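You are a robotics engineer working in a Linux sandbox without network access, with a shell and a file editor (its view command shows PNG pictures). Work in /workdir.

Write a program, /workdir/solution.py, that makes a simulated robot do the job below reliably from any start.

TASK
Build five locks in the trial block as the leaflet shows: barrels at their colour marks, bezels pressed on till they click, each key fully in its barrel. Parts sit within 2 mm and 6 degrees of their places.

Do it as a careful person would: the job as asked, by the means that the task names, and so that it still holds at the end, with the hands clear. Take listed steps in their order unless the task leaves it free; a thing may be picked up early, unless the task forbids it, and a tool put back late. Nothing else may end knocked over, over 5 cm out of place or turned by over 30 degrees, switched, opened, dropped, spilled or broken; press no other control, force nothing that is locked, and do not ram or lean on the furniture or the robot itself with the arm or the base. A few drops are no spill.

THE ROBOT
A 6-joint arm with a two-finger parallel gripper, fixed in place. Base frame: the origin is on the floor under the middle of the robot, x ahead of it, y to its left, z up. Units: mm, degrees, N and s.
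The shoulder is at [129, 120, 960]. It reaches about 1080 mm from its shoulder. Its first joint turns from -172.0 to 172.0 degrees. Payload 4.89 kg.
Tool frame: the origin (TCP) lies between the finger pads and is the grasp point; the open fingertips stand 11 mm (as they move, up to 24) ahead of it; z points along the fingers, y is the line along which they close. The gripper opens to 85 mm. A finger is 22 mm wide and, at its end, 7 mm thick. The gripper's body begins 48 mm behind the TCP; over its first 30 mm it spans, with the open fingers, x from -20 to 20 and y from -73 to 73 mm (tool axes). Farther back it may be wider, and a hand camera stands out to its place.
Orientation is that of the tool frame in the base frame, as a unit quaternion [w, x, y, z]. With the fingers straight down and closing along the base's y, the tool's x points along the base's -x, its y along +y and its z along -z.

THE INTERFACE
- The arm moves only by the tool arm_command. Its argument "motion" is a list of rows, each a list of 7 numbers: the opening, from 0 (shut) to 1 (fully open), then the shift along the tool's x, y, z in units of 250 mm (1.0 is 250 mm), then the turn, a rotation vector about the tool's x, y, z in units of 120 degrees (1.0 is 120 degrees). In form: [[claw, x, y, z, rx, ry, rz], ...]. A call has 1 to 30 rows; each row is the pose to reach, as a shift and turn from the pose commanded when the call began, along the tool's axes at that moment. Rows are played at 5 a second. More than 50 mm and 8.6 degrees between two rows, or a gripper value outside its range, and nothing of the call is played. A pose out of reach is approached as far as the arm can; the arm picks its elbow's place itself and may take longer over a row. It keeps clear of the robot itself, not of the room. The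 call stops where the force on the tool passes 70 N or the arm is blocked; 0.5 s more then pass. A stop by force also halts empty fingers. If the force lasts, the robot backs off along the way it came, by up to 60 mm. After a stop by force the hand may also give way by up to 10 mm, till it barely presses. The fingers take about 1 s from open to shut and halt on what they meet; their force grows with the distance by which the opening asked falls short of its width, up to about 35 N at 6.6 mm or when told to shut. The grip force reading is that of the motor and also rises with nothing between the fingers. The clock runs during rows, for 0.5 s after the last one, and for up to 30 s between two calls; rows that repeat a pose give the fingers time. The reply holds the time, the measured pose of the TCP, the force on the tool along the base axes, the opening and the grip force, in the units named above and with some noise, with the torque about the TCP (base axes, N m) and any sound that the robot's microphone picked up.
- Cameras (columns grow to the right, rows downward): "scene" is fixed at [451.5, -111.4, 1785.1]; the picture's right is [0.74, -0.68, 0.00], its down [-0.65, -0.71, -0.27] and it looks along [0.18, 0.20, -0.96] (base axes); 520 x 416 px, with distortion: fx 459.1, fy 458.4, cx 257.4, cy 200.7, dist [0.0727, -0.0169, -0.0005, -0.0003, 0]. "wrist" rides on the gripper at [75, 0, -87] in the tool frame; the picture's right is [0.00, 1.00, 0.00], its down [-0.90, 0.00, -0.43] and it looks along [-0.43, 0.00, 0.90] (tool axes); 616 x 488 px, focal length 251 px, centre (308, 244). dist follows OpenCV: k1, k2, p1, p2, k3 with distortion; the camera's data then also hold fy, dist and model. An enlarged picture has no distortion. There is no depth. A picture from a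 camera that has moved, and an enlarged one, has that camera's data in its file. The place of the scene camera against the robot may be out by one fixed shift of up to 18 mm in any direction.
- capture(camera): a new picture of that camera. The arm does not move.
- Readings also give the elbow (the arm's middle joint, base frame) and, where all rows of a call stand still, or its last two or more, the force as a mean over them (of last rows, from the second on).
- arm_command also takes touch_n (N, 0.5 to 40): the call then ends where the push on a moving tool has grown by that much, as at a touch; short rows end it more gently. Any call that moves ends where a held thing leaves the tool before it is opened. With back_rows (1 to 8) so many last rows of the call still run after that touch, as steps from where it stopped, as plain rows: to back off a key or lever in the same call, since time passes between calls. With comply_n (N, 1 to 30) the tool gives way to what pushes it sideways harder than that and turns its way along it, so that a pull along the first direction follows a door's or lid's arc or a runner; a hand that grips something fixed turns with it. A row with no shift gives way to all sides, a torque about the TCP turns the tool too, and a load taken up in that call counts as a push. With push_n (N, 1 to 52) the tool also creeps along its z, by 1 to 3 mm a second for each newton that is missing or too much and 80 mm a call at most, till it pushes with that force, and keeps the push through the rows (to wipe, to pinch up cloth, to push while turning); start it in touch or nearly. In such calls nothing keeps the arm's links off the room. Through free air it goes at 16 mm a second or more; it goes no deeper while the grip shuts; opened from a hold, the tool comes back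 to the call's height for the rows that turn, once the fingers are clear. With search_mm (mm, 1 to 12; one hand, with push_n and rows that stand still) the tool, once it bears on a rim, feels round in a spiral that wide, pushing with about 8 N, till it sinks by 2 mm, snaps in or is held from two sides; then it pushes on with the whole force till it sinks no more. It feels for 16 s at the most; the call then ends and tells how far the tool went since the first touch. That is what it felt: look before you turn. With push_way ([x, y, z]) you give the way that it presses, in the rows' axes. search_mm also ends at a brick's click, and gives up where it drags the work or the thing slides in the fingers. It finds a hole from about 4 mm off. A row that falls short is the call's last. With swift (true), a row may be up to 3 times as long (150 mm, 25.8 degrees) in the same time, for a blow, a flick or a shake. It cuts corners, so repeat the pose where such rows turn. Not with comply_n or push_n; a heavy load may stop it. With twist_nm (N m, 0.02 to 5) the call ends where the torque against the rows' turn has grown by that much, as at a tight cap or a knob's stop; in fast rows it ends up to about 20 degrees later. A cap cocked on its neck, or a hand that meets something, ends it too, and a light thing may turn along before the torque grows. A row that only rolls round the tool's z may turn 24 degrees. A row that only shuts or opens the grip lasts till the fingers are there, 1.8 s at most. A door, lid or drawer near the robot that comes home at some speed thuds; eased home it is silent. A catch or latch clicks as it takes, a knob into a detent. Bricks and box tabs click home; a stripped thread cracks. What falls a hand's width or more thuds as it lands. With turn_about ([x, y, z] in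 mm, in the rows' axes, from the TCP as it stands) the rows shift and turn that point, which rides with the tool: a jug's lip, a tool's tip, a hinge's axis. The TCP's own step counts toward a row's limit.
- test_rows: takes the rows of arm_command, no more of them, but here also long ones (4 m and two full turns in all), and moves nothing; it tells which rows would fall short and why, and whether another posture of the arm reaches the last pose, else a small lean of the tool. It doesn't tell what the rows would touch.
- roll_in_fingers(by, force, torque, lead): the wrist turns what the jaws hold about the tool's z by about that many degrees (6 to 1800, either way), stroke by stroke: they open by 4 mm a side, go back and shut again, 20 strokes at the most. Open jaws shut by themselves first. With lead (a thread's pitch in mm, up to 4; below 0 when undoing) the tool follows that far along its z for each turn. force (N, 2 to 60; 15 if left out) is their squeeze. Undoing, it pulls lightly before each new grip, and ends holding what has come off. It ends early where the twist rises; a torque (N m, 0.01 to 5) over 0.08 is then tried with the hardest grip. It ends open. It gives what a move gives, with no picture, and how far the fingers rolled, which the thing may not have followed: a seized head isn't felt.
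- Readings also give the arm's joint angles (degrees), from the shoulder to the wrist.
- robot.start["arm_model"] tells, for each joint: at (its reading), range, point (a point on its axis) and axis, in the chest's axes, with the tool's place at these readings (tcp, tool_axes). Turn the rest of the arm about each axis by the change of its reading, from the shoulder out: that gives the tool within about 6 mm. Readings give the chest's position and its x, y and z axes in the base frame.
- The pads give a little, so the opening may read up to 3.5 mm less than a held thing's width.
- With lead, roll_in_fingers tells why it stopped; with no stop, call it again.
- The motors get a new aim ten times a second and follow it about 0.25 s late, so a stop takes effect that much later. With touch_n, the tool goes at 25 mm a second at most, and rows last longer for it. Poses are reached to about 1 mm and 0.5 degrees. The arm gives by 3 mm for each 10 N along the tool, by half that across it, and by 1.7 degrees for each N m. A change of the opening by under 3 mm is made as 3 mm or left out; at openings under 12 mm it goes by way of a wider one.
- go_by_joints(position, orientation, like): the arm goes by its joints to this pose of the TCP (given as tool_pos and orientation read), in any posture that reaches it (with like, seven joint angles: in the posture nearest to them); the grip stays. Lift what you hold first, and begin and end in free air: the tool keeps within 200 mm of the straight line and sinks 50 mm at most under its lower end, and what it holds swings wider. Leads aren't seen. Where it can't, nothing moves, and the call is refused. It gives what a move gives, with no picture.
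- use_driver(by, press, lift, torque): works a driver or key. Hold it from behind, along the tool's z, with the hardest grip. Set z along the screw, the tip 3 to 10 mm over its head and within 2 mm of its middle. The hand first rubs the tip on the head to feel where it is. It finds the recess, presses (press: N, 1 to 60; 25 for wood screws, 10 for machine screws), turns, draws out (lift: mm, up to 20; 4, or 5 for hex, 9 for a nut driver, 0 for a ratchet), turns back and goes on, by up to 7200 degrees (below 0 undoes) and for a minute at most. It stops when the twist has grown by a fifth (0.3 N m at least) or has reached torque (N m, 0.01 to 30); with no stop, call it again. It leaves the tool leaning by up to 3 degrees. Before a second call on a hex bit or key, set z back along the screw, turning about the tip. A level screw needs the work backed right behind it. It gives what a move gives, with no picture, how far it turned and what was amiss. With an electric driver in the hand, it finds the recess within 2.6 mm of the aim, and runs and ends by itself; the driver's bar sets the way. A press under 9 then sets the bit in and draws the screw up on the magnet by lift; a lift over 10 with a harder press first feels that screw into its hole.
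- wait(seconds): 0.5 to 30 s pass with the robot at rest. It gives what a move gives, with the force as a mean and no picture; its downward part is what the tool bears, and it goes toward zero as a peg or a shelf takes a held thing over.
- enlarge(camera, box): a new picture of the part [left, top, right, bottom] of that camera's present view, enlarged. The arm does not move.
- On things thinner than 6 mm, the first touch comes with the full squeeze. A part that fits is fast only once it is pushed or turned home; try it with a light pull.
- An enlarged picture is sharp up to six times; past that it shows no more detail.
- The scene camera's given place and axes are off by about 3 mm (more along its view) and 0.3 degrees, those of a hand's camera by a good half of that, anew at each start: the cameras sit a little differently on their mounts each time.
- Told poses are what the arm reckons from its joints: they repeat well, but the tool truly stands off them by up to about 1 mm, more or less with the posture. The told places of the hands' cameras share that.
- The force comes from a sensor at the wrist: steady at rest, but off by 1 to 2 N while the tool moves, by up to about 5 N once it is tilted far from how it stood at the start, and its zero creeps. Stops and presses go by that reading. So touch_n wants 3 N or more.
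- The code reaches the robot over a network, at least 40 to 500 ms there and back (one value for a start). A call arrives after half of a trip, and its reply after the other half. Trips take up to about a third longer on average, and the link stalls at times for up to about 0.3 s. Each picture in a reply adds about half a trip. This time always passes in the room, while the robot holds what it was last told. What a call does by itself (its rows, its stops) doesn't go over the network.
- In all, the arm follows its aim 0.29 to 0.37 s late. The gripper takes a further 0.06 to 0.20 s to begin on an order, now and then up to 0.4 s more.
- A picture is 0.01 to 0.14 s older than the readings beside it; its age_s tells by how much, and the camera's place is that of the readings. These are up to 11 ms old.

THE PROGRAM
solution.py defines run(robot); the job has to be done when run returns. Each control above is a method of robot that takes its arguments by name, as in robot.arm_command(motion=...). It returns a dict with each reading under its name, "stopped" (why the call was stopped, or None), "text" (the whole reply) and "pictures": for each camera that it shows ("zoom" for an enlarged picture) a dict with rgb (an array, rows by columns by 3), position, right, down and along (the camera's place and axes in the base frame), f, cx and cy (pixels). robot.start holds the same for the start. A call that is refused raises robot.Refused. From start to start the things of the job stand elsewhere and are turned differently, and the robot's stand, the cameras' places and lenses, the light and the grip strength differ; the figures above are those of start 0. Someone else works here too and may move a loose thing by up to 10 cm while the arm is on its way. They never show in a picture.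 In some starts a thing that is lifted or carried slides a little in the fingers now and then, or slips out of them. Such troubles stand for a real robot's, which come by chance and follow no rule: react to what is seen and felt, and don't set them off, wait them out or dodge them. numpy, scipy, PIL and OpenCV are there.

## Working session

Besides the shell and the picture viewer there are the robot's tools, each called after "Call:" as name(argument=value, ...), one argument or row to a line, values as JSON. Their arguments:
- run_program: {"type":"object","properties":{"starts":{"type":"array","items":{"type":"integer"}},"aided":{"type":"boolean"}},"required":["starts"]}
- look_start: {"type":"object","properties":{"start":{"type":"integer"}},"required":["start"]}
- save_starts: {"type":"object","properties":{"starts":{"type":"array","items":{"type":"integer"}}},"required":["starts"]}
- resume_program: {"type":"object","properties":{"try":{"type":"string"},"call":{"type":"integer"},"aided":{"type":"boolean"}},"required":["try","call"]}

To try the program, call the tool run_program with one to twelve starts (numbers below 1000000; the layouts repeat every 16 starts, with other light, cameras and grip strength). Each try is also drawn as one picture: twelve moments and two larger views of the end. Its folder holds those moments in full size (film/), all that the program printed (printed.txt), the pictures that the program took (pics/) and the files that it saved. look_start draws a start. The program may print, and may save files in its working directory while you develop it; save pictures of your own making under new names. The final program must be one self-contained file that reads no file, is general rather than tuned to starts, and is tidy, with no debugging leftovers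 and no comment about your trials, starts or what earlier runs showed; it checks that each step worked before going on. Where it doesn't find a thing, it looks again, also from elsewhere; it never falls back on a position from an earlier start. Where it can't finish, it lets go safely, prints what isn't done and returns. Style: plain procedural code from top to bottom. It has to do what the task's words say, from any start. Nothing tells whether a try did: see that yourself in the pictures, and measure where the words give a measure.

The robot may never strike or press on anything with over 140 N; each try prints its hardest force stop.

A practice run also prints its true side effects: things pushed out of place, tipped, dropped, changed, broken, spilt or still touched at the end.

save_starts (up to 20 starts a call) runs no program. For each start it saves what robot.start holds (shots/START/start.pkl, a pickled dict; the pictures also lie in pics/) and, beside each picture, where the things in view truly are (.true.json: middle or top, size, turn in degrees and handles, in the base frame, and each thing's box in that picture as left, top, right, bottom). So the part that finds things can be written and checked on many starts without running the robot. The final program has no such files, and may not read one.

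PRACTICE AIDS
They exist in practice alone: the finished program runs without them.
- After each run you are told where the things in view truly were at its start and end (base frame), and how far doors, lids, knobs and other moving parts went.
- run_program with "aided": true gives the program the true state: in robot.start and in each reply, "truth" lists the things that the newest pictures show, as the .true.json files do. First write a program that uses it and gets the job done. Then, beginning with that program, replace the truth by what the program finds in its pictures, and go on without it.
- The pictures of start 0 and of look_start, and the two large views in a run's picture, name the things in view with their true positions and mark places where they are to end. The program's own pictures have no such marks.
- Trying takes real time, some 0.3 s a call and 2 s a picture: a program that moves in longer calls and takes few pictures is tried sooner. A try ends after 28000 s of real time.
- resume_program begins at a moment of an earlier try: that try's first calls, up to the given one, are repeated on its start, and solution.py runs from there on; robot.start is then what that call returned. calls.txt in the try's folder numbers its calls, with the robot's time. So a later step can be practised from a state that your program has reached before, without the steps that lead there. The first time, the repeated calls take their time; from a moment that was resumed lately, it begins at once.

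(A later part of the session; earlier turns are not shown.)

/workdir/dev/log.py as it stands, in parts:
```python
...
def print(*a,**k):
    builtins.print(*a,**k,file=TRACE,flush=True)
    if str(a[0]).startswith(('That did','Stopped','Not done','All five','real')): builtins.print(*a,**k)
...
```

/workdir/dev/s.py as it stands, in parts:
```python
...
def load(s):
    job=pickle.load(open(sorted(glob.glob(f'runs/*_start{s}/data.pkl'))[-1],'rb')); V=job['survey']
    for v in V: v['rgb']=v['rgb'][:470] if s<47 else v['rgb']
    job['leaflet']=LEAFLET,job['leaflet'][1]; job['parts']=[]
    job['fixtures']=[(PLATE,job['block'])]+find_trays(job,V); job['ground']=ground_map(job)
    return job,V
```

View /tmp/m160.png

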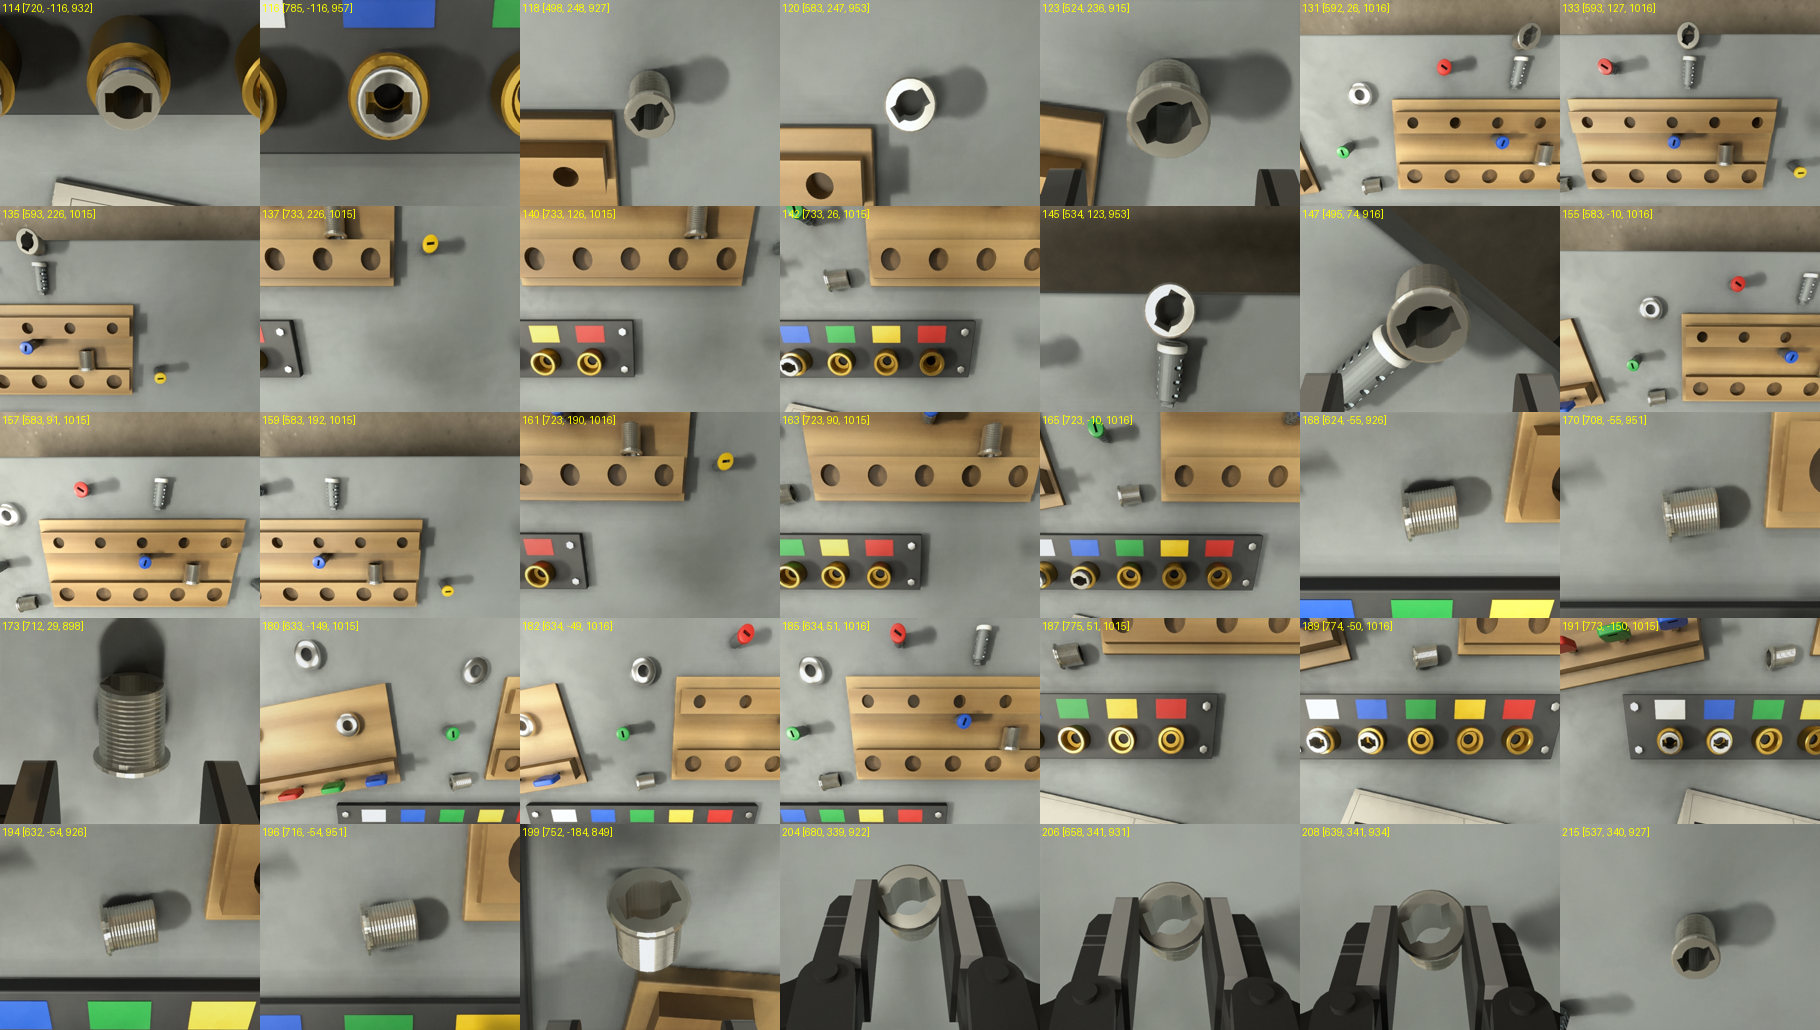

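```bash
cd /workdir && cat > /tmp/m.py <<'E'
import glob, json, os
from PIL import Image, ImageDraw
fs = sorted(glob.glob('runs/037_start160/pics/*.png'), key=lambda f: int(os.path.basename(f).split('_')[0]))
sel = [f for f in fs if int(os.path.basename(f).split('_')[0]) <= 116]
W, H = 260, 206
n = len(sel); C = 7; R = (n + C - 1) // C
im = Image.new('RGB', (W * C, H * R))
d = ImageDraw.Draw(im)
for i, f in enumerate(sel):
    a = Image.open(f).convert('RGB'); a.thumbnail((W, H))
    im.paste(a, (W * (i % C), H * (i // C)))
    j = json.load(open(f[:-4] + '.json'))
    d.text((W * (i % C) + 2, H * (i // C) + 2), os.path.basename(f)[:3] + ' ' + str([round(v) for v in j.get('position', [])]), fill=(255, 255, 0))
im.save('/tmp/m160a.png'); print(im.size, n)
E
python3 /tmp/m.py; grep -n "did not close" -B45 -A25 solution.py | sed -n 1,170p
```

```text
(1820, 1442) 44
1363-    return sorted(ways, key=lambda way: way[0])
1364-
1365-
1366-def plan_drag(job, point, behind):
1367-    """The first and last pose of the shut fingers for a drag that begins `behind` mm short of a point, or None."""
1368-    obstacles, near, options = things(job), near_things(job, point), []
1369-    stances = lattice((0, 4, 8), span(9, 3), (0, 2, 4, 7, 11), (0, 15, 30), (-90, -45, 0, 45))
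1370-    for (cost, way), (on, aside, up, lean, yaw) in itertools.product(ways_clear(job, point)[:8], stances):
1371-        tip = point + (on - behind) * unit(way) + aside * np.cross(Z, unit(way)) + up * Z
1372-        options.append((cost + (on + abs(aside)) / 3 + up / 2 + lean / 10 + abs(yaw) / 90, tip, lean, yaw, way))
1373-    for _, tip, lean, yaw, way in sorted(options, key=lambda option: option[0]):
1374-        first = frame(job["block"][:3, :3], tip) @ turn(-lean * Y) @ hand_down(fingertip(0) * Z, yaw)
1375-        path = [shift(share * (way + behind * unit(way))) @ first for share in np.linspace(0, 1, 9)]
1376-        if (all(fingers_fit(job, tool, 0, 0, near) for tool in path)
1377-                and all(body_fits(job, tool, obstacles) for tool in path)):
1378-            return path[0], path[-1]
1379-    return None
1380-
1381-
1382-# ---------------------------------------------------------------- taking and putting
1383-
1384-def descend(job, target, force=4):
1385-    """Goes down slowly to the target; tells whether a touch ended it early."""
1386-    return bool(move(job, target, 2.5, touch_n=force)["stopped"])
1387-
1388-
1389-def push(job, force, rows=5, **options):
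1390-    """Presses straight down with this force."""
1391-    play(job, [job["aim"]] * rows, push_n=force, push_way=[float(v) for v in -job["aim"][2, :3]], **options)
1392-
1393-
1394-def close_on(job, tool, width):
1395-    """Goes down round a part and shuts the fingers on it."""
1396-    spare, above = job["grip"] - width, job["aim"]
1397-    if move(job, shift(16 * Z) @ tool, touch_n=6)["stopped"] or descend(job, tool):
1398-        if job["tool"][2, 3] > tool[2, 3] + 3:
1399-            job["missed"].append(tool)
1400-            move(job, above)
1401-            raise Mishap("the fingers met something on their way down", tool[:3, 3])
1402-        move(job, shift(1.1 * Z) @ job["tool"])
1403-    opening = set_grip(job, 0)
1404-    if not -4.5 < opening - width < 3.5:
1405-        job["missed"].append(tool)
1406-        set_grip(job, max(opening, width) + spare)
1407-        move(job, above)
1408:        raise Mishap("the fingers did not close on the part", tool[:3, 3])
1409-
1410-
1411-def pick(job, part, way, views):
1412-    """Grips a part, after a last look at it."""
1413-    form, middle = part["form"], middle_of(part["form"], part["pose"])
1414-    job["grip"] = way["width"] + way["spare"]
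1415-    travel(job, shift(45 * Z) @ part["pose"] @ way["grasp"])
1416-    view = look(job, middle, 75)
1417-    seen = refined(job, views + [view], form, part["pose"], (1, 1, 0.15, 0.3, 0.3, 5), [part])
1418-    shown = match([view], form, seen["pose"], lattice(*[span(1, 0.25)] * 3), others=things(job, [part])[1:])
1419-    if shown.max() < 0.22:
1420-        forget(job, part)
1421-        raise Mishap(f"a {form['name']} is no longer where it was", middle)
1422-    hold = apply(way["grasp"], (0, 0, fingertip(way["width"])))
1423-    tool = shift(apply(seen["pose"], hold) - apply(part["pose"], hold)) @ part["pose"] @ way["grasp"]
1424-    close_on(job, tool, way["width"])
1425-    landed = apply(inverse(job["tool"]), tool[:3, 3]) * (1, 0, 1)
1426-    job["held"] = dict(part, pose=shift(landed) @ inverse(way["grasp"]), width=way["width"],
1427-                       stood=is_upright(part["pose"]))
1428-    forget(job, part)
1429-
1430-
1431-def likeliest_hold(view, form, pose, pads):
1432-    """The pose of a held part that matches best, if it may have slid between the pads and swung about them."""
1433-    slides, guesses = lattice(span(10, 0.5), [0], span(10, 0.5)), []
```

View /tmp/m160a.png

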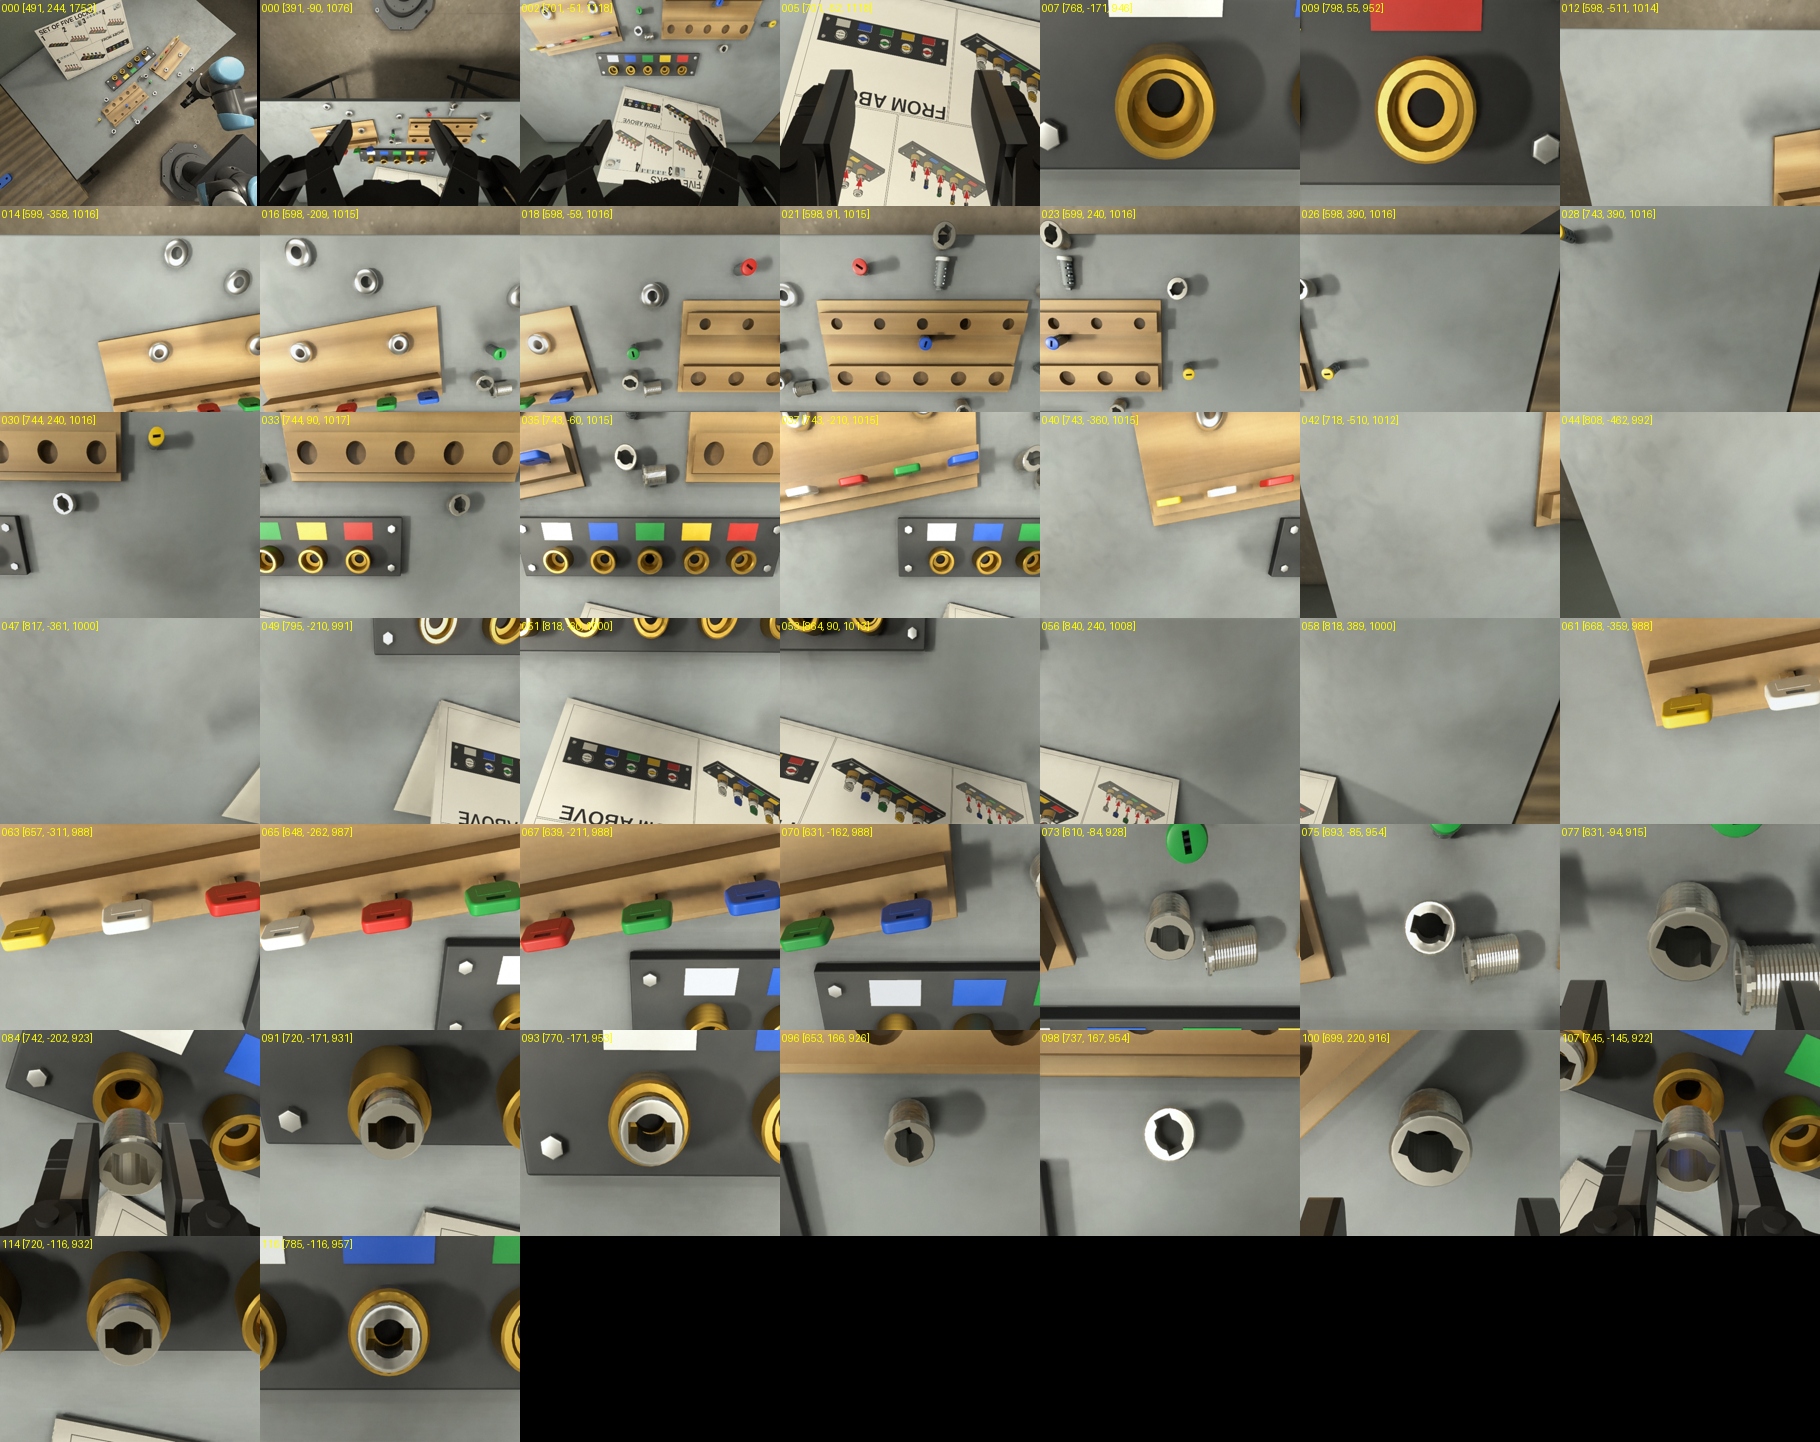

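```bash
cd /workdir && for s in 152 157 163; do cmp solution.py runs/037_start$s/solution.py && echo "same as $s"; done; python3 -m py_compile solution.py && echo compiles; grep -nE "open\(|pickle|imwrite|\.save\(|truth|debug|TODO" solution.py; grep -n "^import\|^from" solution.py; for d in runs/037_start1*; do echo "== $d"; cat $d/printed.txt; done
```

```text
same as 152
same as 157
same as 163
compiles
8:import functools
9:import itertools
11:import cv2
12:import numpy as np
13:from scipy import ndimage
14:from scipy.spatial.transform import Rotation
== runs/037_start152
All five locks are built.
== runs/037_start153
All five locks are built.
== runs/037_start154
That did not work: a bezel slipped out of the fingers
That did not work: no bezel is found where one was seen
All five locks are built.
== runs/037_start155
That did not work: the fingers did not close on the part
All five locks are built.
== runs/037_start156
All five locks are built.
== runs/037_start157
That did not work: a bezel slipped out of the fingers
That did not work: a bezel slipped out of the fingers
All five locks are built.
== runs/037_start158
All five locks are built.
== runs/037_start159
That did not work: a housing lies where the camera cannot get to
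That did not work: a housing lies where the camera cannot get to
That did not work: a barrel lies where the camera cannot get to
That did not work: the fingers did not close on the part
That did not work: the fingers did not close on the part
That did not work: a barrel slipped out of the fingers
That did not work: a key slipped out of the fingers
All five locks are built.
== runs/037_start160
That did not work: a housing slipped out of the fingers
That did not work: a housing slipped out of the fingers
That did not work: the fingers did not close on the part
That did not work: no housing is found where one was seen
That did not work: the fingers met something on their way down
That did not work: the fingers did not close on the part
That did not work: a housing is no longer where it was
That did not work: a housing is no longer where it was
Not done: housing 3, barrel 3, bezel 3, key 3
== runs/037_start161
All five locks are built.
== runs/037_start162
All five locks are built.
== runs/037_start163
That did not work: the fingers met something on their way down
All five locks are built.
```

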